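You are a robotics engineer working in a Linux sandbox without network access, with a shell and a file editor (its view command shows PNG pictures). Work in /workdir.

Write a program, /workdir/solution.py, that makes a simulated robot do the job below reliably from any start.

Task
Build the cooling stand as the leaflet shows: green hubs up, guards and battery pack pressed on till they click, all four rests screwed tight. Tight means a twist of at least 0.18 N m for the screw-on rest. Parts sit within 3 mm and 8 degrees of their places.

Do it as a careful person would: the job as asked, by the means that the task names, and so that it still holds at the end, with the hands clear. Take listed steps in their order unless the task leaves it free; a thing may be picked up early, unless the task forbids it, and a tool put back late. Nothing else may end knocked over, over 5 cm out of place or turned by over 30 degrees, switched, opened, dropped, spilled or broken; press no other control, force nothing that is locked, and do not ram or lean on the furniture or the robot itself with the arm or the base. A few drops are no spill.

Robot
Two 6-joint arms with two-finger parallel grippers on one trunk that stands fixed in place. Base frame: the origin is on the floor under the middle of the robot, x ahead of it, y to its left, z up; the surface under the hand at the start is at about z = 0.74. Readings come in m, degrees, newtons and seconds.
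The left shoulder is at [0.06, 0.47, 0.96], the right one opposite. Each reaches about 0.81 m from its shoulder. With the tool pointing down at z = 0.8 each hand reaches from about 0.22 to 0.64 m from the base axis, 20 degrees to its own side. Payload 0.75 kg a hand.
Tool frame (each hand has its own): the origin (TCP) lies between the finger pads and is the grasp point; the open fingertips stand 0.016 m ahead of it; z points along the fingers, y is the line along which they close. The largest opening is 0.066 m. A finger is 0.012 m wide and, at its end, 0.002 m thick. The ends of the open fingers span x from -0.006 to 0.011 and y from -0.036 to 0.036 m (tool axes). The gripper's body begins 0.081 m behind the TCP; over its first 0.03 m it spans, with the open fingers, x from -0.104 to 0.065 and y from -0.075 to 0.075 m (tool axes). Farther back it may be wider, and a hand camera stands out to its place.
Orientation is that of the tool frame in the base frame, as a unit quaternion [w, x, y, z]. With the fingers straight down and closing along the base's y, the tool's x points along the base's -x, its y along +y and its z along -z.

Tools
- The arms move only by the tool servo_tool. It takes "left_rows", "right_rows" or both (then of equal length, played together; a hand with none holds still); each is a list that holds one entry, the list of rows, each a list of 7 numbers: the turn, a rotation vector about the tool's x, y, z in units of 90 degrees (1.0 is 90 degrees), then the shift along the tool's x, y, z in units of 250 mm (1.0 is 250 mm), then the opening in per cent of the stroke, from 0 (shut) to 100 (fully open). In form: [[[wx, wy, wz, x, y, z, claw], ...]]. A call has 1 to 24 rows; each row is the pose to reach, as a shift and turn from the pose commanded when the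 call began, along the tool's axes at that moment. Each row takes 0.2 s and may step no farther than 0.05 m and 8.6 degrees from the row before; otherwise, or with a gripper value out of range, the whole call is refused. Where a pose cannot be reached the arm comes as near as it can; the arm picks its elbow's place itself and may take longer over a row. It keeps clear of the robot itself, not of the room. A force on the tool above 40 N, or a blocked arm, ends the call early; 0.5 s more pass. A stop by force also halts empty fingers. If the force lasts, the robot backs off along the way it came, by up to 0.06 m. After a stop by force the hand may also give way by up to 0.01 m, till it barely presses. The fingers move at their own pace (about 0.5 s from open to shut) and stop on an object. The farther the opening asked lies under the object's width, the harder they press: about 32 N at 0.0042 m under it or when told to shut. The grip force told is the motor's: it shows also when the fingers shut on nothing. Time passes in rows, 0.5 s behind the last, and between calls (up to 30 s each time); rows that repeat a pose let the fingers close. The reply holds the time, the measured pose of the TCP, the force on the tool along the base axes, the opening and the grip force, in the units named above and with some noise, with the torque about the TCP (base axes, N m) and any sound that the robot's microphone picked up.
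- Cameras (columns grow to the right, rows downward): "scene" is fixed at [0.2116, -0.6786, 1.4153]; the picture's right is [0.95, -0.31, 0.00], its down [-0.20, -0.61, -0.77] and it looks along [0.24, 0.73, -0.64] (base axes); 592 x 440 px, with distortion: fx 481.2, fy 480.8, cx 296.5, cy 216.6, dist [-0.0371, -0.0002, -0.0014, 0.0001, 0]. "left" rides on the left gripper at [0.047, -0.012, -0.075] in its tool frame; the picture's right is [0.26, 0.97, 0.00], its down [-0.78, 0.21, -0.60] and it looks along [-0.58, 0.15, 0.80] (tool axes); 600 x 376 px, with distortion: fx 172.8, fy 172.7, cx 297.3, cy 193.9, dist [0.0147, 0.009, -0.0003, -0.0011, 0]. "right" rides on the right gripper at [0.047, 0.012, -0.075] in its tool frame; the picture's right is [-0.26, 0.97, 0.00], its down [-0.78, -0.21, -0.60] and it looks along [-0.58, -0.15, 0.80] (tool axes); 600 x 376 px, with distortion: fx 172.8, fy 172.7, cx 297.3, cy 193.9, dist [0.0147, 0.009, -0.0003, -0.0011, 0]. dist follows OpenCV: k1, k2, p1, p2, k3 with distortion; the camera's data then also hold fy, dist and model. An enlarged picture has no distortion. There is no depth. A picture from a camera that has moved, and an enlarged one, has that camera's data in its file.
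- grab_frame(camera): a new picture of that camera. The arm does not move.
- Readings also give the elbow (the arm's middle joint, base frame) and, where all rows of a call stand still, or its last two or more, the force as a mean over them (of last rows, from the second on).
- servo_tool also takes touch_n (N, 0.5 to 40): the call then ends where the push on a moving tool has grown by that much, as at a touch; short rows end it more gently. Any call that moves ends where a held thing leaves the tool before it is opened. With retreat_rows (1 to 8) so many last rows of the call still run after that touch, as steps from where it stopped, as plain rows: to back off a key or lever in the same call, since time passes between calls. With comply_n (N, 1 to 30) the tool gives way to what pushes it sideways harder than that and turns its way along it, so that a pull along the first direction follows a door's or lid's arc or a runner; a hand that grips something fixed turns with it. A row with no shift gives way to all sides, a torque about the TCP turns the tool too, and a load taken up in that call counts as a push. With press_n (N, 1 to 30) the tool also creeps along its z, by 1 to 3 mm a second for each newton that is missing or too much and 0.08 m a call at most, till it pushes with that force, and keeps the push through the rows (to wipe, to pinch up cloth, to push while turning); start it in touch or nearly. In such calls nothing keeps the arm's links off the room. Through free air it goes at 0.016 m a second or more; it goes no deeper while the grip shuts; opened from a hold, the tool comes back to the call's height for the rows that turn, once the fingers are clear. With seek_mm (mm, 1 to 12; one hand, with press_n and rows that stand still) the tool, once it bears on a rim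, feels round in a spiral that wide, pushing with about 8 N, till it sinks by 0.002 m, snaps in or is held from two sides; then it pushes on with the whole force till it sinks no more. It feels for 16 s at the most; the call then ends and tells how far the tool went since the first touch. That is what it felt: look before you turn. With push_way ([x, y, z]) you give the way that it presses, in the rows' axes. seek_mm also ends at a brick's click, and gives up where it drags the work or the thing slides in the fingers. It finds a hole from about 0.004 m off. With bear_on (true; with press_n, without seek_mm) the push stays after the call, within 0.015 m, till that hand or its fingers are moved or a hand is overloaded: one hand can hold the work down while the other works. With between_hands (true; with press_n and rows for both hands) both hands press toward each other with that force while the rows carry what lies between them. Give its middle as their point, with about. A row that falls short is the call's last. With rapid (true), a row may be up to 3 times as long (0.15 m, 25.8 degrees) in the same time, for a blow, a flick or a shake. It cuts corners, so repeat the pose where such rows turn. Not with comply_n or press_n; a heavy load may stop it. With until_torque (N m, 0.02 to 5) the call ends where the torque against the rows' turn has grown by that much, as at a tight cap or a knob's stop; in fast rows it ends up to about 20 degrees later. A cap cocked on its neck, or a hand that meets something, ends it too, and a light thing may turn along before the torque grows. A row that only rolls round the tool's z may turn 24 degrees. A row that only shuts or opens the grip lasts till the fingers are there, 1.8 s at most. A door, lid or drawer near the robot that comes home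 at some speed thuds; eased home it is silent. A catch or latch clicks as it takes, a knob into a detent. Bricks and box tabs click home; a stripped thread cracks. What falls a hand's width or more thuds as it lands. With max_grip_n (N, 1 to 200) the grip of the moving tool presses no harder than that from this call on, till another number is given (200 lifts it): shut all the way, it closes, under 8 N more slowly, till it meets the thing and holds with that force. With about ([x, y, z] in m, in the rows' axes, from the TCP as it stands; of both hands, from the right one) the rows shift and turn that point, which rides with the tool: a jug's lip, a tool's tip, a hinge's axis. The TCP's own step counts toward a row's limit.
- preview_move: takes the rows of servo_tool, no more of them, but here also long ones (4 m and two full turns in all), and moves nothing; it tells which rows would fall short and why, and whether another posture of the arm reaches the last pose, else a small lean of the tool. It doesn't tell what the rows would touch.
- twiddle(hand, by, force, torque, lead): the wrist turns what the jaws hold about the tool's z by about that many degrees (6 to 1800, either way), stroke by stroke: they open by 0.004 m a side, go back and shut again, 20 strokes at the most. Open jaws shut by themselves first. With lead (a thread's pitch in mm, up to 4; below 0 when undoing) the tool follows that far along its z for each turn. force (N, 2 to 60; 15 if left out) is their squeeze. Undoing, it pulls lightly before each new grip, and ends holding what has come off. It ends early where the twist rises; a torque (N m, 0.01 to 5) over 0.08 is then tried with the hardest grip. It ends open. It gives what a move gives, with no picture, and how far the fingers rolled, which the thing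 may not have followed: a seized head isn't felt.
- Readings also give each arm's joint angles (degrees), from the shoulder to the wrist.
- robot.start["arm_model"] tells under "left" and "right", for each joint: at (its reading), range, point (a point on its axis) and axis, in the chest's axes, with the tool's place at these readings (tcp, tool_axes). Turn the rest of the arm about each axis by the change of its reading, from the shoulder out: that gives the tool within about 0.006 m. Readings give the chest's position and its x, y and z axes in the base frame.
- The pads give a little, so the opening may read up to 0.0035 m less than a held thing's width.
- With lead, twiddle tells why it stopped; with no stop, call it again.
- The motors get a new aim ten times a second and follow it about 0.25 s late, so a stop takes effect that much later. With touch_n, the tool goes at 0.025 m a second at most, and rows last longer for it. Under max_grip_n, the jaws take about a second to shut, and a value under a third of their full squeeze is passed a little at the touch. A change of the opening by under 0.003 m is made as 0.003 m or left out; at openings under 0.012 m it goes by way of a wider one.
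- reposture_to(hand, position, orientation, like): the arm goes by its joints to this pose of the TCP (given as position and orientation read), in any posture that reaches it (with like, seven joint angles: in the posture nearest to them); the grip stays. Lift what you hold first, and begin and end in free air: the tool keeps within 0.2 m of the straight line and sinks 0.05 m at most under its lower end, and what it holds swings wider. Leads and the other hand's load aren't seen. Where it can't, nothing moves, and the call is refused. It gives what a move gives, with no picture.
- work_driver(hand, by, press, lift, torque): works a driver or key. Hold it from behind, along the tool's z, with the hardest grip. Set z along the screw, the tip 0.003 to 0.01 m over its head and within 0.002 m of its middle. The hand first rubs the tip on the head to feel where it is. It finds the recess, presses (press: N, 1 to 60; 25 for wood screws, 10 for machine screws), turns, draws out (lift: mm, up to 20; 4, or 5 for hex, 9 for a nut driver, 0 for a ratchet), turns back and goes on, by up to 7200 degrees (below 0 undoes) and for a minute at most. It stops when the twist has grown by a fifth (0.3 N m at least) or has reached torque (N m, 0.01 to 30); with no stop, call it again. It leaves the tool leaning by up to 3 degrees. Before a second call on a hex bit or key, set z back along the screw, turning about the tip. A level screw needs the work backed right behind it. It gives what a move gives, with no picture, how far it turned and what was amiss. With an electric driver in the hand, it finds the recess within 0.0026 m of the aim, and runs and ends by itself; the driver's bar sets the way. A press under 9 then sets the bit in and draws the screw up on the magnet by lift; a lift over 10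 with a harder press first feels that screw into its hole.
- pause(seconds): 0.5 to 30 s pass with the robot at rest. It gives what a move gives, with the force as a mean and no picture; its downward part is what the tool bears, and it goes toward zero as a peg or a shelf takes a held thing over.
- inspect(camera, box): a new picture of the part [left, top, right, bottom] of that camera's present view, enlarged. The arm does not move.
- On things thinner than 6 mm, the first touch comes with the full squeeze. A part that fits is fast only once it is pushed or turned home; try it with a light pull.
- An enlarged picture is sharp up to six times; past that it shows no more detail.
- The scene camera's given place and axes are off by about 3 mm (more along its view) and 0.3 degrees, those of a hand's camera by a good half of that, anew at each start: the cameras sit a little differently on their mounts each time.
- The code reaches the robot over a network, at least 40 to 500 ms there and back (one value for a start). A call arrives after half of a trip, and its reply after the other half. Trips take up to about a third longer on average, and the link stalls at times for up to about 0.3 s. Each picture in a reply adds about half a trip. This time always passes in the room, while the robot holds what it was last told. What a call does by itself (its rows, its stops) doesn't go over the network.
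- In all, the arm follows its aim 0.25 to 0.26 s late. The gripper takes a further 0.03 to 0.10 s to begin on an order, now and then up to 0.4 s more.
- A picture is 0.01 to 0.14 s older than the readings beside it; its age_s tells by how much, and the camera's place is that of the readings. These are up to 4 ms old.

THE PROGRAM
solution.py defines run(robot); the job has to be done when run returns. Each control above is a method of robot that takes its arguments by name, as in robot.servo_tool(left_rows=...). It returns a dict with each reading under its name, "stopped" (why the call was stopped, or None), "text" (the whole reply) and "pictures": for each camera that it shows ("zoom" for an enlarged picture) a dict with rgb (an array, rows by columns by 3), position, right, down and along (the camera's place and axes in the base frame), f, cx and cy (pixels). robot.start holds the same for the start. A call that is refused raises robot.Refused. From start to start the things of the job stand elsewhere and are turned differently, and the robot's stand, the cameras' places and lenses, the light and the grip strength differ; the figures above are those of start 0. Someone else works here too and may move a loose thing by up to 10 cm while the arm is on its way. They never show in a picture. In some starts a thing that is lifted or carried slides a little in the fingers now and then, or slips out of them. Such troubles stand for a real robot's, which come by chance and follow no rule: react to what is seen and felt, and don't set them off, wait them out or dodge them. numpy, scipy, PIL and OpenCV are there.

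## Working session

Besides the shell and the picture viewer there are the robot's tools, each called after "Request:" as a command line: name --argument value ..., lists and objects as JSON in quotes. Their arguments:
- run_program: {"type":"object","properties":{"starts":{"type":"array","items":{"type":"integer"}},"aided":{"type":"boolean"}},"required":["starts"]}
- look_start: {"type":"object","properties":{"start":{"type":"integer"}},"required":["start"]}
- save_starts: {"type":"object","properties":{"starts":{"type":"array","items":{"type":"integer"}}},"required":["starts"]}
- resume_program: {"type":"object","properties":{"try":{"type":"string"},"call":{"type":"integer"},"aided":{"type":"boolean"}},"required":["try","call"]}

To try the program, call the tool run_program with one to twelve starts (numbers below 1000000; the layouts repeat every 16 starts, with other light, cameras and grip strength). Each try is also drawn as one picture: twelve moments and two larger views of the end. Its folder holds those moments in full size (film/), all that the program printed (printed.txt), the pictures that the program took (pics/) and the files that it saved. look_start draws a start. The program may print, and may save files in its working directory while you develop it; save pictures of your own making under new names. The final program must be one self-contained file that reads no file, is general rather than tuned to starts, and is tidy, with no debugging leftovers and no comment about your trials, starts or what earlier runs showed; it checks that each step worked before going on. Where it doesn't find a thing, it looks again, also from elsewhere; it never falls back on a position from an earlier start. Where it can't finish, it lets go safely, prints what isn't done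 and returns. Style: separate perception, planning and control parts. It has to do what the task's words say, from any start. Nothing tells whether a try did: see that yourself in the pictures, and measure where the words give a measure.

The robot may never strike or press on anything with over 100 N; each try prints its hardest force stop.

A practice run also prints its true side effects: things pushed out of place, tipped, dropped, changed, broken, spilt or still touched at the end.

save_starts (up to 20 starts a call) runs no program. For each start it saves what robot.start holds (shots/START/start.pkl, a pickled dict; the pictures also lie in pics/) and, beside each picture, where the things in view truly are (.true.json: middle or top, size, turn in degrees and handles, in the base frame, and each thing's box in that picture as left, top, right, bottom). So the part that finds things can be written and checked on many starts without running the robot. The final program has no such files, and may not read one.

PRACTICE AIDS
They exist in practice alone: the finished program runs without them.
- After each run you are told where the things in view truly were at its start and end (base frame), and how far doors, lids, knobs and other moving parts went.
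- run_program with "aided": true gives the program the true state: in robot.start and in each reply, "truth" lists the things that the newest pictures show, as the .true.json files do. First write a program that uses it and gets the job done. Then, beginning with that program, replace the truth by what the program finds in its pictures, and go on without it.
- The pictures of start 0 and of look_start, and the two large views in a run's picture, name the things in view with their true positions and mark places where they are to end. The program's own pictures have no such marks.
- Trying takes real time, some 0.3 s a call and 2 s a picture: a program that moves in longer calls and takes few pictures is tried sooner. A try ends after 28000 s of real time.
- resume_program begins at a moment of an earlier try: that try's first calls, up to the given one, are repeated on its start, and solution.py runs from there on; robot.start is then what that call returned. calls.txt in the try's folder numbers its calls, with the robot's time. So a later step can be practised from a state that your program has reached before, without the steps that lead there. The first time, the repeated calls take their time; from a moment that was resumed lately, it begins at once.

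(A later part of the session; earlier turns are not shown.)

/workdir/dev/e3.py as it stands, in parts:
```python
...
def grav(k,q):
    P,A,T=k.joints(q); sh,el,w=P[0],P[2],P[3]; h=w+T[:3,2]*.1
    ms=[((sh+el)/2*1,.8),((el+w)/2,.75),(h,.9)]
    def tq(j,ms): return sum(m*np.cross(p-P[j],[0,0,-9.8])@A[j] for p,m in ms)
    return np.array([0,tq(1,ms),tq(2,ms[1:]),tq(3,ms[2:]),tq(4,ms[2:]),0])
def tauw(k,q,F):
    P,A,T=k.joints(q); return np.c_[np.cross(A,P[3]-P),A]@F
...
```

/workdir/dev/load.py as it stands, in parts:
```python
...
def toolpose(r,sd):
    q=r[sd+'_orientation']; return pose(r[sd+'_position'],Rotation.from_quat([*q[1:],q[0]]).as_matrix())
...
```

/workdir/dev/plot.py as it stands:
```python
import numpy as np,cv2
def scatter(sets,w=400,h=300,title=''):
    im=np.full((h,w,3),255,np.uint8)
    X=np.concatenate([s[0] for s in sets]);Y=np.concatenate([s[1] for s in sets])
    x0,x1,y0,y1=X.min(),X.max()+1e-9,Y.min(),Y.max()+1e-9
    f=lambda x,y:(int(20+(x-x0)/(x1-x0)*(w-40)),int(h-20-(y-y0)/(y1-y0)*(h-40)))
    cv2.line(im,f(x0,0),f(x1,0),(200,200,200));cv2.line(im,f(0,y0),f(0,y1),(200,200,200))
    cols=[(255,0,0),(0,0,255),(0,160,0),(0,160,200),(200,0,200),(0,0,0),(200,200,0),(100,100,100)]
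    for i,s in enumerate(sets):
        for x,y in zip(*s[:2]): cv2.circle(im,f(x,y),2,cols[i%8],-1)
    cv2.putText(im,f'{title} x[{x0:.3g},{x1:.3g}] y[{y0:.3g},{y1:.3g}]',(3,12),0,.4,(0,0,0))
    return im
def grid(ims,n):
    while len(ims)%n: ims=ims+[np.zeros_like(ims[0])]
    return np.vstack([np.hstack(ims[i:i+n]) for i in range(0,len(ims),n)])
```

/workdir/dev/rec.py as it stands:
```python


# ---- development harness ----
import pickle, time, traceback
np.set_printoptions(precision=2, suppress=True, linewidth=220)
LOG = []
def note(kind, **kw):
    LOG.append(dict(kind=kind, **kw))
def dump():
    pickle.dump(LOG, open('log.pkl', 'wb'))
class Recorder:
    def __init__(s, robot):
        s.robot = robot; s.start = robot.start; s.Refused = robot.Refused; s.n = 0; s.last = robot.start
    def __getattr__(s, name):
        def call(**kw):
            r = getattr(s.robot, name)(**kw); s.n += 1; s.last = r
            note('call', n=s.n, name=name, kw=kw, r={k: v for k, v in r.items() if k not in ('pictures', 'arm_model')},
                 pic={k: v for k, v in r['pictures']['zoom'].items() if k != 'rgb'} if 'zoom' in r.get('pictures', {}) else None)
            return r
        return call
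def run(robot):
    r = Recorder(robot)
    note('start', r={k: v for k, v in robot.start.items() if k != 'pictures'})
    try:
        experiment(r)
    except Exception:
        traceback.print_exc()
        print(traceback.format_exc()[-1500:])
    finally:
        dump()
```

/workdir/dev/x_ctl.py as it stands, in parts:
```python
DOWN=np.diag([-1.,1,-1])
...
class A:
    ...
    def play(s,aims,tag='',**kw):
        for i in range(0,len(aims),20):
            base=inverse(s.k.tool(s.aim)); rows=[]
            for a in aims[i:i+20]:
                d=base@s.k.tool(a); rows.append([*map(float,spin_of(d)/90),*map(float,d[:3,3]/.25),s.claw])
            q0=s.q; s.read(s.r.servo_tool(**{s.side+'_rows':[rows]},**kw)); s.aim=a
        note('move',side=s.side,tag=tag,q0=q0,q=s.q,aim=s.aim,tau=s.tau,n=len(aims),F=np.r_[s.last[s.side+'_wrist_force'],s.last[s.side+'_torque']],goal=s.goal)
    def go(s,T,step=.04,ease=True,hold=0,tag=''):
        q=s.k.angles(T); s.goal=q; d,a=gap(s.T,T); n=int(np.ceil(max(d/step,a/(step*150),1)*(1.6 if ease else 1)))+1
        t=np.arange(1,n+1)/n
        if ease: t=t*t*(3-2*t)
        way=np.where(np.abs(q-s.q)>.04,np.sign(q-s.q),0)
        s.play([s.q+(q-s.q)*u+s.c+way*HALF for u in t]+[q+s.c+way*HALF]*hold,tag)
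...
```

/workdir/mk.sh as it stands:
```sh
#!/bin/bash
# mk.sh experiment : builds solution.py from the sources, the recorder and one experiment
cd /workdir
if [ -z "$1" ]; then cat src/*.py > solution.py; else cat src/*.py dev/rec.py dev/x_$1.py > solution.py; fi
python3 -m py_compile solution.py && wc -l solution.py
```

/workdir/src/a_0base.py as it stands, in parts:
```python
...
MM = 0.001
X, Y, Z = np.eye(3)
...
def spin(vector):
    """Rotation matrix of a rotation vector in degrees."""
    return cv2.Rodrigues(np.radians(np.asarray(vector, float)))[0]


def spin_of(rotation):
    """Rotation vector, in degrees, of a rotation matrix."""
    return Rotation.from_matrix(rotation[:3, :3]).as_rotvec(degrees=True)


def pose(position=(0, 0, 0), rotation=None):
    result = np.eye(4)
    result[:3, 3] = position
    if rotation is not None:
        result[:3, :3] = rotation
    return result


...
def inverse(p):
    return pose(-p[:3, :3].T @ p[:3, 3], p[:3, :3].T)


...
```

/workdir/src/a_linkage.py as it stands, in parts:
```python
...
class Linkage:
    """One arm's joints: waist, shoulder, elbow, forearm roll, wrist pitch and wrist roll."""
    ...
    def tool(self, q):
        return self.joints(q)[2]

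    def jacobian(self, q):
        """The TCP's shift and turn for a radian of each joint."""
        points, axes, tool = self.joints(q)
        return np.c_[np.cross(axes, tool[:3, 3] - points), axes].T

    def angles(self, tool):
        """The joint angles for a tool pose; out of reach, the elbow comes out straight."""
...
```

```bash
cd /workdir/dev; cat > e5.py <<'EOF'
from e3 import *
def fuse(k,r,sd):
    s=-1 if sd=='left' else 1
    q=np.delete(r[sd+'_joint angles'],2)*[s,1,1,s,1,s]; T=toolpose(r,sd); F=k.tool(q); J=k.jacobian(q); J[:3]*=np.radians(1)/MM
    W=np.array([1/.1]*3+[1/.04]*3); e=np.r_[(T[:3,3]-F[:3,3])/MM,spin_of(T[:3,:3]@F[:3,:3].T)]
    A=np.vstack([J*W[:,None],np.eye(6)/.04]); d=np.linalg.lstsq(A,np.r_[e*W,np.zeros(6)],rcond=None)[0]
    return q+d,e
if __name__=='__main__':
 for s in range(4):
  L=pickle.load(open(f'../runs/009_start{s}/log.pkl','rb'))
  for sd in('left','right'):
    k=Linkage(L[0]['r'],sd); T0=toolpose(L[0]['r'],sd); M=[]; ee=[]
    for e in L:
        if e['kind']=='call': r=e['r']
        if e['kind']=='move' and e['side']==sd: q,d=fuse(k,r,sd); M.append({**e,'q':q}); ee.append(d)
    C=[k.tool(e['aim']) for e in M]; Q=np.array([e['q'] for e in M]); T=np.array([tauw(k,e['q'],e['F']) for e in M]); G=np.array([grav(k,q) for q in Q])
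    ok=Q[:,2]>32
    def res(x,raw=0):
        D=T0@pose(x[:3]*MM,spin(x[3:6]))@inverse(T0)
        E=np.array([k.angles(D@c) for c in C])-Q-G*np.array([0,x[12],x[13],x[14],x[14],0])
        r=E+T*x[6:12]
        return (r,E) if raw else np.r_[r[ok].ravel(),x[:6]*.01]
    x=least_squares(res,np.r_[np.zeros(6),np.ones(6)*.5,0,0,0],loss='soft_l1',f_scale=.2).x
    r,E=res(x,1)
    W=np.diff(Q,axis=0,prepend=Q[:1]); W=np.where(abs(W)>.25,np.sign(W),0)*np.array([e['tag'] in('small','up','down') for e in M])[:,None]*ok[:,None]
    half=(E*W).sum(0)/(W*W).sum(0)
    print(s,sd,'D',x[:6].round(1),'kp',(57.3/x[6:12]).round(),'g',x[12:],'rms',r[ok].std(0),'half',half,'sd',np.sqrt((((E-W*half)*W)**2).sum(0)/(W*W).sum(0)))
    if s==1 and sd=='left':
        print('fk-pose',np.mean(ee,0),np.std(ee,0), (T0@pose(x[:3]*MM,spin(x[3:6]))).round(4).tolist())
        for e,a,b,w in list(zip(M,E,r,W)):
            if e['tag']!='wait': print('%-5s'%e['tag'],'el %.0f'%e['q'][2],w.astype(int),'lead',a,'res',b.round(1))
EOF
python3 e5.py | sed 's/  */ /g'
```

```text
0 left D [-1.8 -1.3 -4.7 0.6 -0.6 0. ] kp [327. 140. 175. 32. 94. -99.] g [-0.12 -0.11 -0.34] rms [0.17 0.19 0.27 0.13 0.24 0.24] half [0.16 0.65 0.23 0.17 0.17 0.11] sd [0.12 0.27 0.31 0.12 0.2 0.2 ]
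0 right D [-0.3 -0.2 -9.4 -1. -0.5 0.1] kp [4012. 127. 158. 26. 71. -59.] g [-0.09 -0.1 -0.48] rms [0.13 0.23 0.42 0.16 0.27 0.24] half [0.08 0.74 0.22 0.14 0.19 0.09] sd [0.1 0.33 0.53 0.15 0.3 0.24]
1 left D [-0.6 -0.7 -5.2 0.5 -0.6 0.1] kp [223. 146. 187. 25. 52. -56.] g [-0.12 -0.13 -0.33] rms [0.16 0.19 0.35 0.1 0.26 0.18] half [0.15 0.6 0.19 0.23 0.25 0.06] sd [0.13 0.23 0.33 0.07 0.24 0.14]
fk-pose [-0.25 -0.02 0.62 -0.01 -0.04 0.04] [0.27 0.25 0.37 0.07 0.06 0.07] [[-1.0, 0.0032, 0.0029, 0.3161], [0.0032, 1.0, -0.0009, 0.2742], [-0.0029, -0.0009, -1.0, 1.0923], [0.0, 0.0, 0.0, 1.0]]
big el 101 [0 0 0 0 0 0] lead [ 0.11 0.36 0.66 -0.12 -0.53 -0.09] res [ 0.1 -0. 0.4 0.1 -0.2 -0.1]
fix el 101 [0 0 0 0 0 0] lead [-0.18 -0.78 0.24 0.23 -0.09 -0.23] res [-0.1 0.1 0. 0.2 0.2 -0.2]
small el 102 [-1 1 1 1 -1 -1] lead [-0.27 0.48 0.01 0.22 0.06 -0.15] res [-0.2 0.2 -0.1 0. 0.1 -0.1]
small el 101 [ 1 -1 -1 -1 1 1] lead [ 0.11 -0.82 -0.3 -0.21 0.07 0.06] res [ 0. 0.1 0. -0.1 -0.2 0.1]
small el 102 [ 1 1 1 -1 -1 0] lead [ 0.13 0.32 0.46 -0.22 -0.31 0.1 ] res [ 0.1 -0.1 0.2 -0.1 -0. 0.1]
small el 102 [ 0 -1 -1 0 0 0] lead [ 0.16 -0.72 -0.33 0.23 -0.18 0.33] res [ 0.1 0.2 -0. 0.1 0. 0.4]
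small el 104 [-1 -1 1 1 1 -1] lead [-0.24 -0.84 0.03 0.16 0.64 -0.2 ] res [-0.2 -0. -0.2 -0. 0.5 -0.2]
small el 103 [ 1 1 -1 1 0 1] lead [-0.05 0.45 -0.29 0.19 0.01 -0.01] res [-0.1 -0. -0.2 -0.1 0.1 0. ]
up el 99 [-1 -1 -1 -1 1 -1] lead [-0.21 -0.89 -0.39 -0.23 0.14 -0.2 ] res [-0.2 -0.1 -0. -0.1 -0.2 -0.2]
down el 102 [ 0 1 1 0 -1 0] lead [-0.04 0.36 0.66 0.09 -0.55 -0.03] res [ 0. -0.1 0.4 -0.1 -0.3 -0. ]
big el 25 [0 0 0 0 0 0] lead [-0.24 1.79 -2.63 0.02 1.44 -0.32] res [-0.2 1.3 -2.7 0.2 1.2 -0.3]
fix el 24 [0 0 0 0 0 0] lead [ 0.1 -0.65 -0.87 0.12 0.44 0.02] res [ 0.2 0.3 -0.7 -0.1 0.8 -0. ]
small el 22 [0 0 0 0 0 0] lead [-0.15 -1.51 0.8 -0.28 -0.59 0.22] res [ 0. -0.3 1.2 -0.1 -0.3 0.2]
small el 23 [0 0 0 0 0 0] lead [ 0.21 -0.38 -1.49 0.15 0.8 -0.37] res [ 0.3 0.7 -1.2 -0.2 1.1 -0.4]
small el 26 [0 0 0 0 0 0] lead [ 0.23 -0.45 -1.45 -0.24 0.93 0.04] res [ 0.2 0.7 -1.2 -0. 1.2 0.1]
small el 24 [0 0 0 0 0 0] lead [-0.29 -1.52 0.71 0.16 -0.35 -0.05] res [-0.3 -0.2 1. 0.1 -0.1 -0.1]
small el 27 [0 0 0 0 0 0] lead [ 0.12 -0.28 -1.79 -0.05 1.17 -0.23] res [ 0.1 1. -1.6 0.1 1.4 -0.2]
small el 27 [0 0 0 0 0 0] lead [-0.21 -0.9 -0.37 0.18 -0.13 0.1 ] res [-0.2 -0.1 -0.1 0. -0.2 0.1]
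up el 13 [0 0 0 0 0 0] lead [-0.01 0.05 -1.2 -0.05 0.98 -0.06] res [-0.1 0.5 -1.1 -0.2 0.8 -0.1]
down el 28 [0 0 0 0 0 0] lead [-0.2 -0.82 -0.68 0.25 0.33 -0.29] res [-0.1 0.5 -0.4 0. 0.6 -0.3]
big el 35 [0 0 0 0 0 0] lead [-0.18 -1.51 0.84 0.24 -0.56 -0.25] res [-0.2 -0.2 1. -0. -0.3 -0.2]
fix el 36 [0 0 0 0 0 0] lead [ 0.02 -0.91 -0.18 0.11 0.26 -0.18] res [-0.1 -0.1 0.1 0.1 0. -0.2]
small el 35 [ 0 0 -1 -1 0 -1] lead [ 0.17 -0.37 0.04 -0.26 -0.33 -0.01] res [ 0.1 -0.2 0.2 0. -0.1 -0.1]
small el 35 [-1 -1 1 1 1 0] lead [-0.14 -1.02 -0.18 0.27 0.27 0.28] res [-0. 0.1 -0.1 0. 0.2 0.3]
small el 35 [ 1 0 0 -1 -1 0] lead [ 0.17 -0.47 -0.03 -0.26 -0.06 0.09] res [-0. -0.2 -0. -0. 0. 0.1]
small el 37 [1 1 1 1 0 1] lead [ 0.03 0.52 -0.6 0.27 0.3 0.01] res [ 0.1 0.2 -0.5 -0. -0. 0.1]
small el 35 [ 1 0 -1 1 1 -1] lead [ 0.06 -0.15 -0.91 0.38 0.62 -0.01] res [ 0.1 0.6 -0.8 0.1 0.8 -0. ]
small el 37 [-1 0 1 -1 -1 1] lead [-0.07 -0.57 -0.42 -0.31 0.2 0.22] res [ 0. 0.3 -0.4 -0.1 0.5 0.2]
up el 31 [0 0 0 0 0 0] lead [-0.13 -1.24 -0.03 0.24 -0.03 -0.23] res [-0.1 0. 0.2 0.1 0.1 -0.2]
down el 37 [ 0 0 1 1 -1 -1] lead [ 0.19 -0.9 -0.08 0.14 -0.2 -0.11] res [ 0.2 0.1 0. -0.1 0. -0.1]
big el 118 [0 0 0 0 0 0] lead [ 0.2 -0.65 0.03 -0.24 0.2 0.12] res [ 0.2 -0. -0.2 0. 0.5 0.1]
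fix el 118 [0 0 0 0 0 0] lead [ 0.02 0.55 -0.63 0.49 0.29 -0.42] res [ 0. 0.3 -0.4 0.3 -0. -0.4]
small el 119 [-1 0 1 1 1 1] lead [-0.12 0.14 0.26 0.19 0.4 0.17] res [-0. -0.1 -0. 0.1 0.3 0.2]
small el 118 [ 1 -1 -1 1 0 -1] lead [ 0.29 -0.72 -0.18 0.03 -0.22 0.17] res [ 0.3 -0.1 -0. -0.2 -0. 0.2]
small el 119 [ 1 1 1 -1 -1 -1] lead [ 0.34 0.59 0.18 -0.32 -0.37 -0.05] res [ 0.2 0.3 -0.1 -0.1 -0.1 -0.1]
small el 118 [-1 1 -1 1 -1 1] lead [-0.32 0.25 -0.45 0.3 0.1 -0.05] res [-0.3 -0. -0.3 0. 0.1 0. ]
small el 116 [ 1 -1 -1 -1 -1 1] lead [ 0.02 -0.83 -0.23 -0.18 -0.33 -0. ] res [-0. -0.2 0.1 0.1 -0.3 -0. ]
small el 116 [-1 -1 1 1 1 -1] lead [-0.28 -0.74 0.23 0.2 0.41 -0.13] res [-0.2 -0.1 -0.1 -0. 0.1 -0.1]
up el 116 [ 1 1 0 -1 1 1] lead [ 0.23 0.38 -0.16 -0.25 0.11 0.28] res [ 0.2 0. -0.2 -0.1 0.1 0.3]
down el 119 [ 1 1 1 0 -1 1] lead [-0.18 0.35 0.34 0.26 -0.48 -0.32] res [-0.1 -0. 0.3 0.1 -0.2 -0.3]
big el 128 [0 0 0 0 0 0] lead [-0.05 -0.23 0.07 0.05 0.32 0.06] res [-0.1 0.3 -0. -0. 0. 0. ]
1 right D [-1.4 1.8 -8.2 -0.9 -0.7 0. ] kp [311. 141. 125. 27. 64. -20.] g [-0.09 -0.15 -0.37] rms [0.16 0.18 0.28 0.17 0.22 0.22] half [0.13 0.67 0.3 0.1 0.14 0.1 ] sd [0.13 0.32 0.36 0.18 0.24 0.22]
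2 left D [-1.3 -1. -6.6 0.6 -0.8 0.1] kp [ 287. 137. 169. 26. 100. -206.] g [-0.11 -0.1 -0.28] rms [0.15 0.2 0.26 0.19 0.25 0.23] half [0.12 0.67 0.27 0.21 0.17 0.07] sd [0.11 0.23 0.22 0.14 0.19 0.2 ]
2 right D [ -1.5 1.1 -10.3 -1.1 -0.6 0.2] kp [150. 131. 148. 38. 59. -34.] g [-0.1 -0.13 -0.37] rms [0.16 0.2 0.33 0.13 0.29 0.2 ] half [0.16 0.59 0.29 0.1 0.26 0.11] sd [0.1 0.53 0.4 0.15 0.31 0.2 ]
3 left D [-0.8 -0.4 -6.9 0.9 -0.6 0. ] kp [380. 126. 158. 35. 80. 58.] g [-0.09 -0.13 -0.08] rms [0.14 0.2 0.24 0.15 0.21 0.17] half [0.12 0.69 0.31 0.15 0.2 0.12] sd [0.09 0.27 0.23 0.13 0.24 0.14]
3 right D [ -0.2 -0.5 -10. -1.2 -0.6 0.1] kp [167. 126. 140. 34. 63. -33.] g [-0.12 -0.12 -0.53] rms [0.17 0.22 0.4 0.14 0.31 0.21] half [0.19 0.67 0.38 0.13 0.26 0.12] sd [0.08 0.53 0.32 0.14 0.26 0.18]
```

```bash
cd /workdir/dev; cat > e6.py <<'EOF'
from e5 import *
for s in range(2):
  L=pickle.load(open(f'../runs/009_start{s}/log.pkl','rb'))
  for sd in('left','right'):
   for hyp in ('cmd','meas','measshift','split'):
    k=Linkage(L[0]['r'],sd); T0=toolpose(L[0]['r'],sd); M=[]; Tp=T0
    for e in L:
        if e['kind']=='call' and (e['name']=='pause' or sd+'_rows' in e['kw']):
            r=e['r']; row=np.array(e['kw'][sd+'_rows'][0][-1]) if e['name']!='pause' else np.zeros(7)
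            q=fuse(k,r,sd)[0]; M.append(dict(q=q,row=row,Tp=Tp,F=np.r_[r[sd+'_wrist_force'],r[sd+'_torque']],p=e['name']=='pause')); Tp=toolpose(r,sd)
    M=[e for e in M if not e['p']]
    Q=np.array([e['q'] for e in M]); T=np.array([tauw(k,e['q'],e['F']) for e in M]); G=np.array([grav(k,q) for q in Q])
    ok=Q[:,2]>30
    def res(x,raw=0):
        c=T0@pose(x[:3]*MM,spin(x[3:6])); E=[]
        for e in M:
            A=c[:3,:3] if hyp in('cmd','split') else e['Tp'][:3,:3]
            B=c[:3,:3] if hyp in('cmd','measshift') else e['Tp'][:3,:3]
            c=pose(c[:3,3]+A@e['row'][3:6]*.25,spin(B@e['row'][:3]*90)@c[:3,:3]); E.append(k.angles(c))
        E=np.array(E)-Q-G*np.array([0,x[12],x[13],x[14],x[14],0])
        r=E+T*x[6:12]
        return (r,E) if raw else np.r_[r[ok].ravel(),x[:6]*.01]
    x=least_squares(res,np.r_[np.zeros(6),np.ones(6)*.5,0,0,0],loss='soft_l1',f_scale=.2).x
    r,E=res(x,1)
    print(s,sd,hyp,'D',x[:6].round(1),'kp',(57.3/x[6:12]).round(),'g',x[12:],'rms',r[ok].std(0),r[~ok].std(0))
EOF
python3 e6.py | sed 's/  */ /g'
```

```text
0 left cmd D [-1.8 -1.3 -4.5 0.6 -0.6 -0. ] kp [ 150. 134. 180. 30. 114. -120.] g [-0.11 -0.11 -0.28] rms [0.16 0.19 0.27 0.13 0.27 0.25] [0.13 0.52 1.15 0.12 0.59 0.22]
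0 left meas D [ 0.5 -2. 18.7 -1.1 2.5 0. ] kp [ 137. 99. 161. 32. 1444. -11.] g [0.16 0.03 3.2 ] rms [0.21 0.99 0.6 0.84 0.65 0.48] [0.13 0.62 1.57 0.12 0.83 0.3 ]
0 left measshift D [-11.7 -4.9 3.4 0.4 -0.7 -0.1] kp [ 96. 124. 171. 30. 122. -86.] g [ 0.13 -0.48 -1.05] rms [0.27 0.75 0.49 0.16 0.91 0.31] [0.14 1.94 4.03 0.12 2.06 0.21]
0 left split D [-0. -3.7 2.6 -0.1 1.6 -0.2] kp [ 275. 114. 164. -180. 267. -8.] g [ 0.09 -0.06 2.68] rms [0.35 0.39 0.25 0.78 0.53 0.75] [0.14 0.52 1.06 0.17 0.62 0.34]
0 right cmd D [-0.3 -0.3 -9.5 -1. -0.5 0.1] kp [49584. 124. 169. 23. 68. -40.] g [-0.09 -0.1 -0.42] rms [0.13 0.23 0.44 0.14 0.3 0.24] [0.1 0.46 1.34 0.14 0.63 0.14]
0 right meas D [-3.3 3. 6.9 0.1 -0.3 -0.4] kp [542. 140. 250. 10. 35. 64.] g [ 0.12 -0.25 -1.59] rms [0.21 0.45 0.63 0.46 0.72 0.38] [0.11 0.64 1.54 0.4 0.7 0.12]
0 right measshift D [-5.6 4.6 3. -0.9 -0.5 0.1] kp [2648. 158. 165. 21. 26. -20.] g [ 0.09 -0.39 -0.95] rms [0.23 0.44 0.64 0.2 0.81 0.29] [0.1 0.68 1.49 0.16 0.75 0.17]
0 right split D [-1.8 0.9 -0.2 -0. -0.4 0.4] kp [2156. 125. 244. 13. 52. -9.] g [ 0.03 -0.14 -1.27] rms [0.18 0.28 0.51 0.39 0.38 0.47] [0.09 0.39 1.11 0.31 0.53 0.24]
1 left cmd D [-0.6 -0.7 -5. 0.5 -0.6 0.1] kp [164. 148. 200. 23. 52. -70.] g [-0.11 -0.14 -0.19] rms [0.14 0.18 0.34 0.09 0.26 0.17] [0.19 0.49 1.1 0.12 0.61 0.2 ]
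1 left meas D [ 2.8 -4.1 17.6 -0.6 2.6 0. ] kp [171. 98. 232. 30. 53. -18.] g [ 0.17 -0.03 4.42] rms [0.25 0.88 0.4 0.81 0.75 0.59] [0.19 0.41 1.2 0.1 0.63 0.26]
1 left measshift D [-9.1 -5.8 4.7 0.4 -0.7 0.2] kp [160. 183. 243. 23. 18. -43.] g [ 0.09 -0.45 -0.84] rms [0.25 0.59 0.48 0.13 0.95 0.23] [0.19 1.11 2.11 0.13 1.26 0.21]
1 left split D [-2.3 -3.8 1.8 -0.2 1.5 -0. ] kp [187. 117. 175. 43. 96. -18.] g [ 0.09 -0.07 2.76] rms [0.37 0.44 0.37 0.83 0.59 0.84] [0.18 0.37 0.97 0.12 0.57 0.25]
1 right cmd D [-1.4 1.7 -8.4 -0.9 -0.8 0.1] kp [1403. 142. 128. 25. 59. -19.] g [-0.1 -0.13 -0.41] rms [0.17 0.19 0.28 0.17 0.22 0.23] [0.16 0.75 1.44 0.14 0.85 0.3 ]
1 right meas D [-5.8 3.6 8.2 0.2 -0.6 -0.2] kp [495. 149. 118. 10. 59. -13.] g [ 0.12 -0.24 -1.94] rms [0.19 0.47 0.41 0.43 0.63 0.35] [0.14 0.84 1.64 0.24 0.92 0.33]
1 right measshift D [-8.1 4.8 2.9 -0.8 -0.7 0.2] kp [386. 209. 117. 19. 50. -12.] g [ 0.07 -0.4 -1.25] rms [0.27 0.52 0.46 0.22 0.64 0.36] [0.14 0.89 1.67 0.13 0.91 0.34]
1 right split D [-3.2 2.5 1.5 0.1 -0.6 0.6] kp [249. 139. 134. 10. 54. -3.] g [ 0.04 -0.16 -1.29] rms [0.25 0.26 0.31 0.4 0.31 0.58] [0.13 0.75 1.47 0.23 0.87 0.68]
```

```bash
cd /workdir/dev; cat > e7.py <<'EOF'
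from e5 import *
import plot
R=[];X=[]
for s in range(4):
  L=pickle.load(open(f'../runs/009_start{s}/log.pkl','rb'))
  for sd in('left','right'):
    k=Linkage(L[0]['r'],sd); M=[]
    for e in L:
        if e['kind']=='call': r=e['r']
        if e['kind']=='move' and e['side']==sd and e['tag']!='wait': q,d=fuse(k,r,sd); M.append({**e,'q':q,'T':tauw(k,q,e['F'])})
    for b in (0,3):
        idx=[i for i,e in enumerate(M) if e['tag']=='small'][6*b:6*b+6]
        E=np.array([M[i]['aim']-M[i]['q'] for i in idx]); T=np.array([M[i]['T'] for i in idx]); A=np.array([M[i]['aim']-M[i-1]['aim'] for i in idx]); AA=np.array([M[i]['aim'] for i in idx])
        W=np.array([np.sign(M[i]['goal']-M[i]['q0']) for i in idx])
        R.append(E-E.mean(0)); X.append(np.c_[T-T.mean(0),W-W.mean(0),A-A.mean(0),AA-AA.mean(0)])
        if b==0 and sd=='left': print(s);print(np.c_[A,E,T][:,[0,6,12,1,7,13,2,8,14,3,9,15,4,10,16,5,11,17]])
R=np.vstack(R);X=np.vstack(X)
for name,cols in (('tau',range(6)),('way',range(6,12)),('way+step',range(6,18)),('way+abs',[*range(6,12),*range(18,24)])):
    c=np.linalg.lstsq(X[:,cols],R,rcond=None)[0]; print(name,'rms',(R-X[:,cols]@c).std(0)); print(c.T)
EOF
python3 e7.py | sed 's/  */ /g'
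```

```text
0
[[-1.45 -0.28 0.1 2.37 0.03 -1.38 0.62 0.73 -0.99 1.53 0.21 -0.1 -0.61 -0.43 -0.11 -0.92 -0.21 -0.03]
 [ 0.92 0.25 -0.48 -3.36 -1.17 2.22 -0.64 0.11 0.76 -0.87 -0.27 0.08 1.54 -0.3 -0.27 1.69 0.3 0.02]
 [ 1.01 0.12 -0.04 2.16 0.01 -1.09 1.2 0.82 -0.94 -1.82 -0.13 0.04 -1.86 -0.66 0.26 0.14 0.03 0. ]
 [ 0.24 0.04 0.27 -1.49 -1.21 1.78 -1.4 0.1 0.71 0.68 0.43 -0.08 0.11 -0.56 -0.2 0.38 -0.19 -0.06]
 [-1.67 -0.15 0.17 -1.79 -1.25 2.06 2.85 0.67 -0.55 2.96 0.34 -0.07 2.56 0.05 -0.25 -4.06 -0.04 -0.01]
 [ 1.83 -0.02 0.27 6.51 0.14 -0.95 -1.46 0.08 0.88 0.49 0.18 -0.09 -0.77 -0.44 0.21 5.45 0.09 -0.04]]
1
[[-1.15 -0.21 0.27 2.37 0.15 -0.82 0.62 0.35 -0.28 1.03 0.31 -0.09 -0.61 -0.3 0.01 -0.75 -0.21 -0.04]
 [ 0.92 0.16 -0.26 -3.36 -1.16 2.31 -1.16 0.03 1.09 -0.87 -0.11 0.07 1.54 -0.27 -0.27 1.69 0. 0.01]
 [ 1.01 0.19 -0.11 2.16 -0.01 -1.05 1.72 0.79 -0.86 -1.82 -0.12 0.06 -1.86 -0.66 0.25 0.14 0.05 0. ]
 [ 0.24 0.21 -0.11 -1.49 -1.07 2.4 -1.4 0. 1.02 0.68 0.34 -0.08 0.11 -0.53 0.19 0.38 0.27 -0.03]
 [-1.67 -0.19 0.2 -1.79 -1.15 2.03 2.85 0.35 -0.86 2.96 0.25 -0.08 2.56 0.33 -0.15 -4.06 -0.27 -0.01]
 [ 1.83 0.01 -0.2 6.51 0.13 -1.25 -1.46 0.07 0.42 0.49 0.32 -0.12 -0.77 -0.33 0.06 5.45 -0.1 -0.06]]
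2
[[-1.45 -0.18 0.14 2.37 0.46 -1.14 1.66 0.36 -0.94 1.28 0.4 -0.08 -1.21 -0.17 0.24 -0.75 0.11 -0.09]
 [ 0.92 0.21 -0.12 -3.36 -1.12 2.36 -1.16 0. 0.54 -0.87 -0.1 -0.03 1.54 -0.1 0.07 1.69 0.08 -0.03]
 [ 1.01 0.08 0.04 2.16 0.31 -0.91 1.72 0.69 -0.7 -1.82 0.04 0.05 -1.86 -0.45 0.27 0.14 -0.03 0.02]
 [ 0.24 0.09 0.04 -1.49 -1.16 1.98 -1.4 -0.03 1.22 0.68 0.32 -0.09 0.71 -0.14 -0.25 0.38 -0.1 -0.07]
 [-1.67 -0.19 -0.16 -1.79 -1.03 2.16 2.85 0.5 -0.77 2.96 0.23 -0.12 1.96 0.29 -0.29 -4.06 -0.47 -0.05]
 [ 1.83 0.13 0.06 6.51 0.32 -1.18 -1.46 -0.21 0.96 0.49 0.31 -0.04 -0.77 -0.26 0.28 5.45 0.07 -0.03]]
3
[[-1.45 -0.21 0.18 2.37 0.47 -1.04 1.66 0.44 -0.84 1.03 0.65 -0.09 -1.21 -0.22 0.24 -0.75 -0.48 -0.03]
 [ 0.92 0.04 -0.05 -3.36 -1.03 2.01 -1.16 -0.13 0.68 -0.62 0.46 0.05 1.54 -0.03 -0.19 1.69 -0.37 0.03]
 [ 1.01 0.23 -0.26 2.16 0.31 -0.67 1.72 0.56 -0.61 -2.07 0.08 0.09 -1.86 -0.35 0.16 -0.2 -0.2 0.03]
 [ 0.24 -0.04 0.15 -1.49 -1.09 1.67 -1.4 -0.01 0.99 0.68 0.55 -0.07 0.71 -0.19 -0.25 0.72 -0.31 -0.02]
 [-1.67 -0.23 -0.04 -1.79 -1.07 2.07 2.85 0.57 -0.51 2.96 0.52 -0.07 1.96 0.03 -0.23 -4.06 -0.65 -0.03]
 [ 1.83 0.1 0.15 6.51 0.39 -0.52 -1.46 -0.34 0.96 0.49 0.58 -0.03 -0.77 0.18 -0.02 5.45 -0.42 -0.02]]
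tau rms [0.15 0.13 0.13 0.11 0.17 0.18]
[[-0.09 0.03 0.04 1.48 0.13 0.14]
 [-0.05 -0.46 -0.01 0.11 -0.12 -0.23]
 [ 0.04 0.02 -0.39 0.55 0.05 -0.13]
 [ 0.1 0.02 0. -1.76 0.05 -0.9 ]
 [-0.02 -0.03 -0.04 -0.75 -1.09 0.32]
 [ 0.01 -0.01 0.03 1.15 0.04 -1.55]]
way rms [0.1 0.14 0.12 0.1 0.16 0.15]
[[ 0.14 0.01 0. -0.06 0.01 0. ]
 [ 0. 0.64 0.03 0.01 0.04 0.02]
 [ 0.01 -0.05 0.35 -0. -0.04 0.03]
 [-0.01 -0.03 0. 0.18 -0.02 0.01]
 [ 0.02 0.07 0.04 0.03 0.24 -0.04]
 [-0.02 0. 0. -0.05 0.01 0.12]]
way+step rms [0.09 0.13 0.11 0.1 0.12 0.14]
[[ 0.15 -0.04 -0.01 -0.03 -0.01 -0.01 -0.04 0.01 0.01 -0.04 0.02 0.01]
 [-0.06 0.53 0.01 0.03 -0.01 -0.02 -0.02 0.03 0.01 -0.05 0.04 0.03]
 [ 0.03 -0. 0.39 -0.01 0.03 0.03 0.01 -0.01 -0.02 0.02 -0.04 -0.01]
 [-0.04 -0.02 0.06 0.16 -0.01 0.02 0.05 -0. -0.03 0.03 -0.01 -0.01]
 [-0.11 -0.01 -0.24 0.02 0.05 -0.05 0.05 0.02 0.14 -0.01 0.09 0.01]
 [ 0.02 0.01 0.05 -0.06 -0.02 0.06 -0.06 -0.01 -0.03 -0.01 0.02 0.05]]
way+abs rms [0.09 0.13 0.11 0.1 0.13 0.15]
[[ 0.1 -0.03 -0.01 -0.05 -0.04 -0.01 -0.01 0.01 0.02 -0.03 0.05 0.02]
 [-0.06 0.55 0.04 0.01 -0.03 -0.01 -0.01 0.03 0. -0.05 0.07 0.03]
 [ 0.04 0.01 0.33 0. 0.02 0. 0.01 -0.02 0.02 0.02 -0.04 0.02]
 [-0.02 -0.06 0.03 0.17 -0.01 0.03 0.03 0.02 -0.03 0.02 -0.01 -0.02]
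 [-0.07 -0.05 0.03 -0.02 0.1 0.01 0.02 0.04 -0.01 -0. 0.11 -0.01]
 [-0.01 0.03 0. -0.05 -0.03 0.07 -0.06 -0.02 0. -0.02 0.05 0.06]]
```

```bash
cd /workdir; sed -n '1,/^def experiment/p' dev/x_ctl.py | head -n -1 > dev/x_ctl2.py; cat >> dev/x_ctl2.py <<'EOF'
def experiment(robot):
    a=A(robot,'left')
    a.go(pose((.50,.15,.86),DOWN),.025,tag='big')
    q0=a.aim.copy()
    for j,(step,n) in enumerate([(.05,16),(.15,20),(.1,20),(.08,16),(.08,16),(.06,16)]):
        q=a.aim.copy()
        for sg in (-1,1):
            for i in range(n):
                q=q+np.eye(6)[j]*sg*step; a.play([q],tag='j%d'%j)
EOF
./mk.sh ctl2; cat dev/plot.py
```

```text
589 solution.py
import numpy as np,cv2
def scatter(sets,w=400,h=300,title=''):
    im=np.full((h,w,3),255,np.uint8)
    X=np.concatenate([s[0] for s in sets]);Y=np.concatenate([s[1] for s in sets])
    x0,x1,y0,y1=X.min(),X.max()+1e-9,Y.min(),Y.max()+1e-9
    f=lambda x,y:(int(20+(x-x0)/(x1-x0)*(w-40)),int(h-20-(y-y0)/(y1-y0)*(h-40)))
    cv2.line(im,f(x0,0),f(x1,0),(200,200,200));cv2.line(im,f(0,y0),f(0,y1),(200,200,200))
    cols=[(255,0,0),(0,0,255),(0,160,0),(0,160,200),(200,0,200),(0,0,0),(200,200,0),(100,100,100)]
    for i,s in enumerate(sets):
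        for x,y in zip(*s[:2]): cv2.circle(im,f(x,y),2,cols[i%8],-1)
    cv2.putText(im,f'{title} x[{x0:.3g},{x1:.3g}] y[{y0:.3g},{y1:.3g}]',(3,12),0,.4,(0,0,0))
    return im
def grid(ims,n):
    while len(ims)%n: ims=ims+[np.zeros_like(ims[0])]
    return np.vstack([np.hstack(ims[i:i+n]) for i in range(0,len(ims),n)])
```

Request:
run_program --starts '[1]' --aided true

```text
start 1: the program ran to its end; ended at 216 s after 210 calls; force stops 0; side effects: none; picture: runs/010_start1/film.png
truly, at the start (base frame, m): stand plate middle [0.525, 0.05, 0.784], turned -90.0 degrees; dust filter middle [0.578, 0.314, 0.756], turned 148.0 degrees; quiet case fan middle [0.371, 0.346, 0.759], turned -10.0 degrees; dust filter middle [0.38, 0.05, 0.756], turned -90.0 degrees; quiet case fan middle [0.495, 0.279, 0.759], turned -69.0 degrees; dust filter middle [0.38, -0.045, 0.756], turned -90.0 degrees; quiet case fan middle [0.572, 0.454, 0.758], turned -180.0 degrees; spacer post middle [0.676, -0.257, 0.759], turned 96.0 degrees; spacer post middle [0.52, -0.254, 0.771], turned 101.0 degrees; spacer post middle [0.457, -0.193, 0.771], turned 124.0 degrees; spacer post middle [0.381, -0.265, 0.771], turned -28.0 degrees; finger guard middle [0.36, 0.419, 0.756], turned -84.0 degrees; finger guard middle [0.473, 0.365, 0.756], turned -12.0 degrees; finger guard middle [0.353, 0.498, 0.744], turned 21.0 degrees; screw-on rest middle [0.361, -0.124, 0.76], turned -100.0 degrees; screw-on rest middle [0.519, -0.164, 0.76], turned -40.0 degrees
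truly, at the end (base frame, m): stand plate middle [0.525, 0.05, 0.784], turned -90.0 degrees; dust filter middle [0.578, 0.314, 0.756], turned 148.0 degrees; quiet case fan middle [0.371, 0.346, 0.759], turned -10.0 degrees; dust filter middle [0.38, 0.05, 0.756], turned -90.0 degrees; quiet case fan middle [0.495, 0.279, 0.759], turned -69.0 degrees; dust filter middle [0.38, -0.045, 0.756], turned -90.0 degrees; quiet case fan middle [0.572, 0.454, 0.758], turned -180.0 degrees; spacer post middle [0.676, -0.257, 0.759], turned 96.0 degrees; spacer post middle [0.52, -0.254, 0.771], turned 101.0 degrees; spacer post middle [0.457, -0.193, 0.771], turned 124.0 degrees; spacer post middle [0.381, -0.265, 0.771], turned -28.0 degrees; finger guard middle [0.36, 0.419, 0.756], turned -84.0 degrees; finger guard middle [0.473, 0.365, 0.756], turned -12.0 degrees; finger guard middle [0.353, 0.498, 0.744], turned 21.0 degrees; screw-on rest middle [0.361, -0.124, 0.76], turned -100.0 degrees; screw-on rest middle [0.519, -0.164, 0.76], turned -40.0 degrees
```

```bash
cd /workdir/dev; cat > e8.py <<'EOF'
from e5 import *
import plot
L=pickle.load(open(f'../runs/010_start1/log.pkl','rb')); sd='left'
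k=Linkage(L[0]['r'],sd); M=[]
for e in L:
    if e['kind']=='call': r=e['r']
    if e['kind']=='move' and e['tag'][0]=='j': q,d=fuse(k,r,sd); M.append({**e,'q':q,'T':tauw(k,q,e['F'])})
Q=np.array([e['q'] for e in M]);A=np.array([e['aim'] for e in M]);T=np.array([e['T'] for e in M]); t=np.arange(len(M)); print(Q[0])
ims=[]
for j in range(6):
    ims+=[plot.scatter([(t,A[:,j]-A[0,j]),(t,Q[:,j]-Q[0,j])],700,170,'q%d'%j),plot.scatter([(t,T[:,j])],700,170,'tau%d'%j)]
cv2.imwrite('../pics/m.png',plot.grid(ims,2))
EOF
python3 e8.py
```

```text
[-35.96  45.56  58.46  -0.21  76.92 -35.75]
```

View /workdir/pics/m.png

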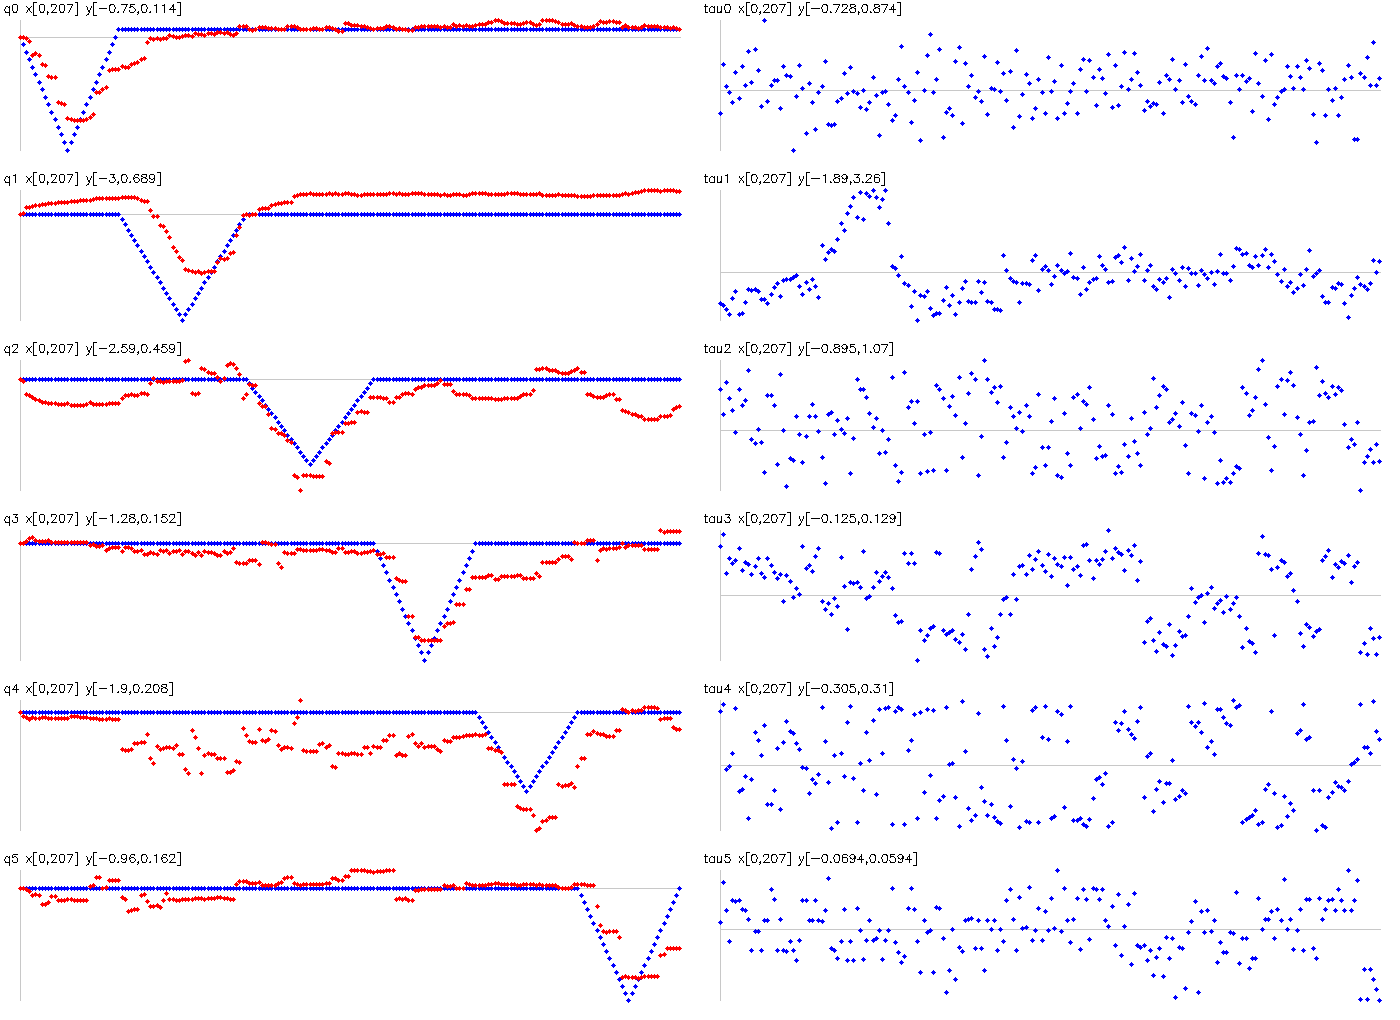

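```bash
cd /workdir; sed -n '1,/^def experiment/p' dev/x_ctl.py | head -n -1 > dev/x_ctl2.py; cat >> dev/x_ctl2.py <<'EOF'
def experiment(robot):
    a=A(robot,'left')
    a.go(pose((.50,.15,.86),DOWN),.025,tag='big')
    q0=a.aim.copy(); w=np.eye(6)[5]*.4
    for j,(step,n) in enumerate([(.05,16),(.15,20),(.1,20),(.08,16),(.08,16),(.06,16)]):
        q=a.aim.copy()
        for sg in (-1,1):
            for i in range(n):
                q=q+np.eye(6)[j]*sg*step; a.play([q+w,q-w,q],tag='j%d'%j)
EOF
./mk.sh ctl2
```

```text
589 solution.py
```

Request:
run_program --starts '[1]'

```text
start 1: the program ran to its end; ended at 298 s after 210 calls; force stops 0; side effects: none; picture: runs/011_start1/film.png
truly, at the start (base frame, m): stand plate middle [0.525, 0.05, 0.784], turned -90.0 degrees; dust filter middle [0.578, 0.314, 0.756], turned 148.0 degrees; quiet case fan middle [0.371, 0.346, 0.759], turned -10.0 degrees; dust filter middle [0.38, 0.05, 0.756], turned -90.0 degrees; quiet case fan middle [0.495, 0.279, 0.759], turned -69.0 degrees; dust filter middle [0.38, -0.045, 0.756], turned -90.0 degrees; quiet case fan middle [0.572, 0.454, 0.758], turned -180.0 degrees; spacer post middle [0.676, -0.257, 0.759], turned 96.0 degrees; spacer post middle [0.52, -0.254, 0.771], turned 101.0 degrees; spacer post middle [0.457, -0.193, 0.771], turned 124.0 degrees; spacer post middle [0.381, -0.265, 0.771], turned -28.0 degrees; finger guard middle [0.36, 0.419, 0.756], turned -84.0 degrees; finger guard middle [0.473, 0.365, 0.756], turned -12.0 degrees; finger guard middle [0.353, 0.498, 0.744], turned 21.0 degrees; screw-on rest middle [0.361, -0.124, 0.76], turned -100.0 degrees; screw-on rest middle [0.519, -0.164, 0.76], turned -40.0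 degrees
truly, at the end (base frame, m): stand plate middle [0.525, 0.05, 0.784], turned -90.0 degrees; dust filter middle [0.578, 0.314, 0.756], turned 148.0 degrees; quiet case fan middle [0.371, 0.346, 0.759], turned -10.0 degrees; dust filter middle [0.38, 0.05, 0.756], turned -90.0 degrees; quiet case fan middle [0.495, 0.279, 0.759], turned -69.0 degrees; dust filter middle [0.38, -0.045, 0.756], turned -90.0 degrees; quiet case fan middle [0.572, 0.454, 0.758], turned -180.0 degrees; spacer post middle [0.676, -0.257, 0.759], turned 96.0 degrees; spacer post middle [0.52, -0.254, 0.771], turned 101.0 degrees; spacer post middle [0.457, -0.193, 0.771], turned 124.0 degrees; spacer post middle [0.381, -0.265, 0.771], turned -28.0 degrees; finger guard middle [0.36, 0.419, 0.756], turned -84.0 degrees; finger guard middle [0.473, 0.365, 0.756], turned -12.0 degrees; finger guard middle [0.353, 0.498, 0.744], turned 21.0 degrees; screw-on rest middle [0.361, -0.124, 0.76], turned -100.0 degrees; screw-on rest middle [0.519, -0.164, 0.76], turned -40.0 degrees
```

```bash
cd /workdir/dev; sed -i 's/010_start1/011_start1/' e8.py; python3 e8.py
```

```text
[-35.98  45.71  58.38  -0.18  76.3  -36.08]
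```

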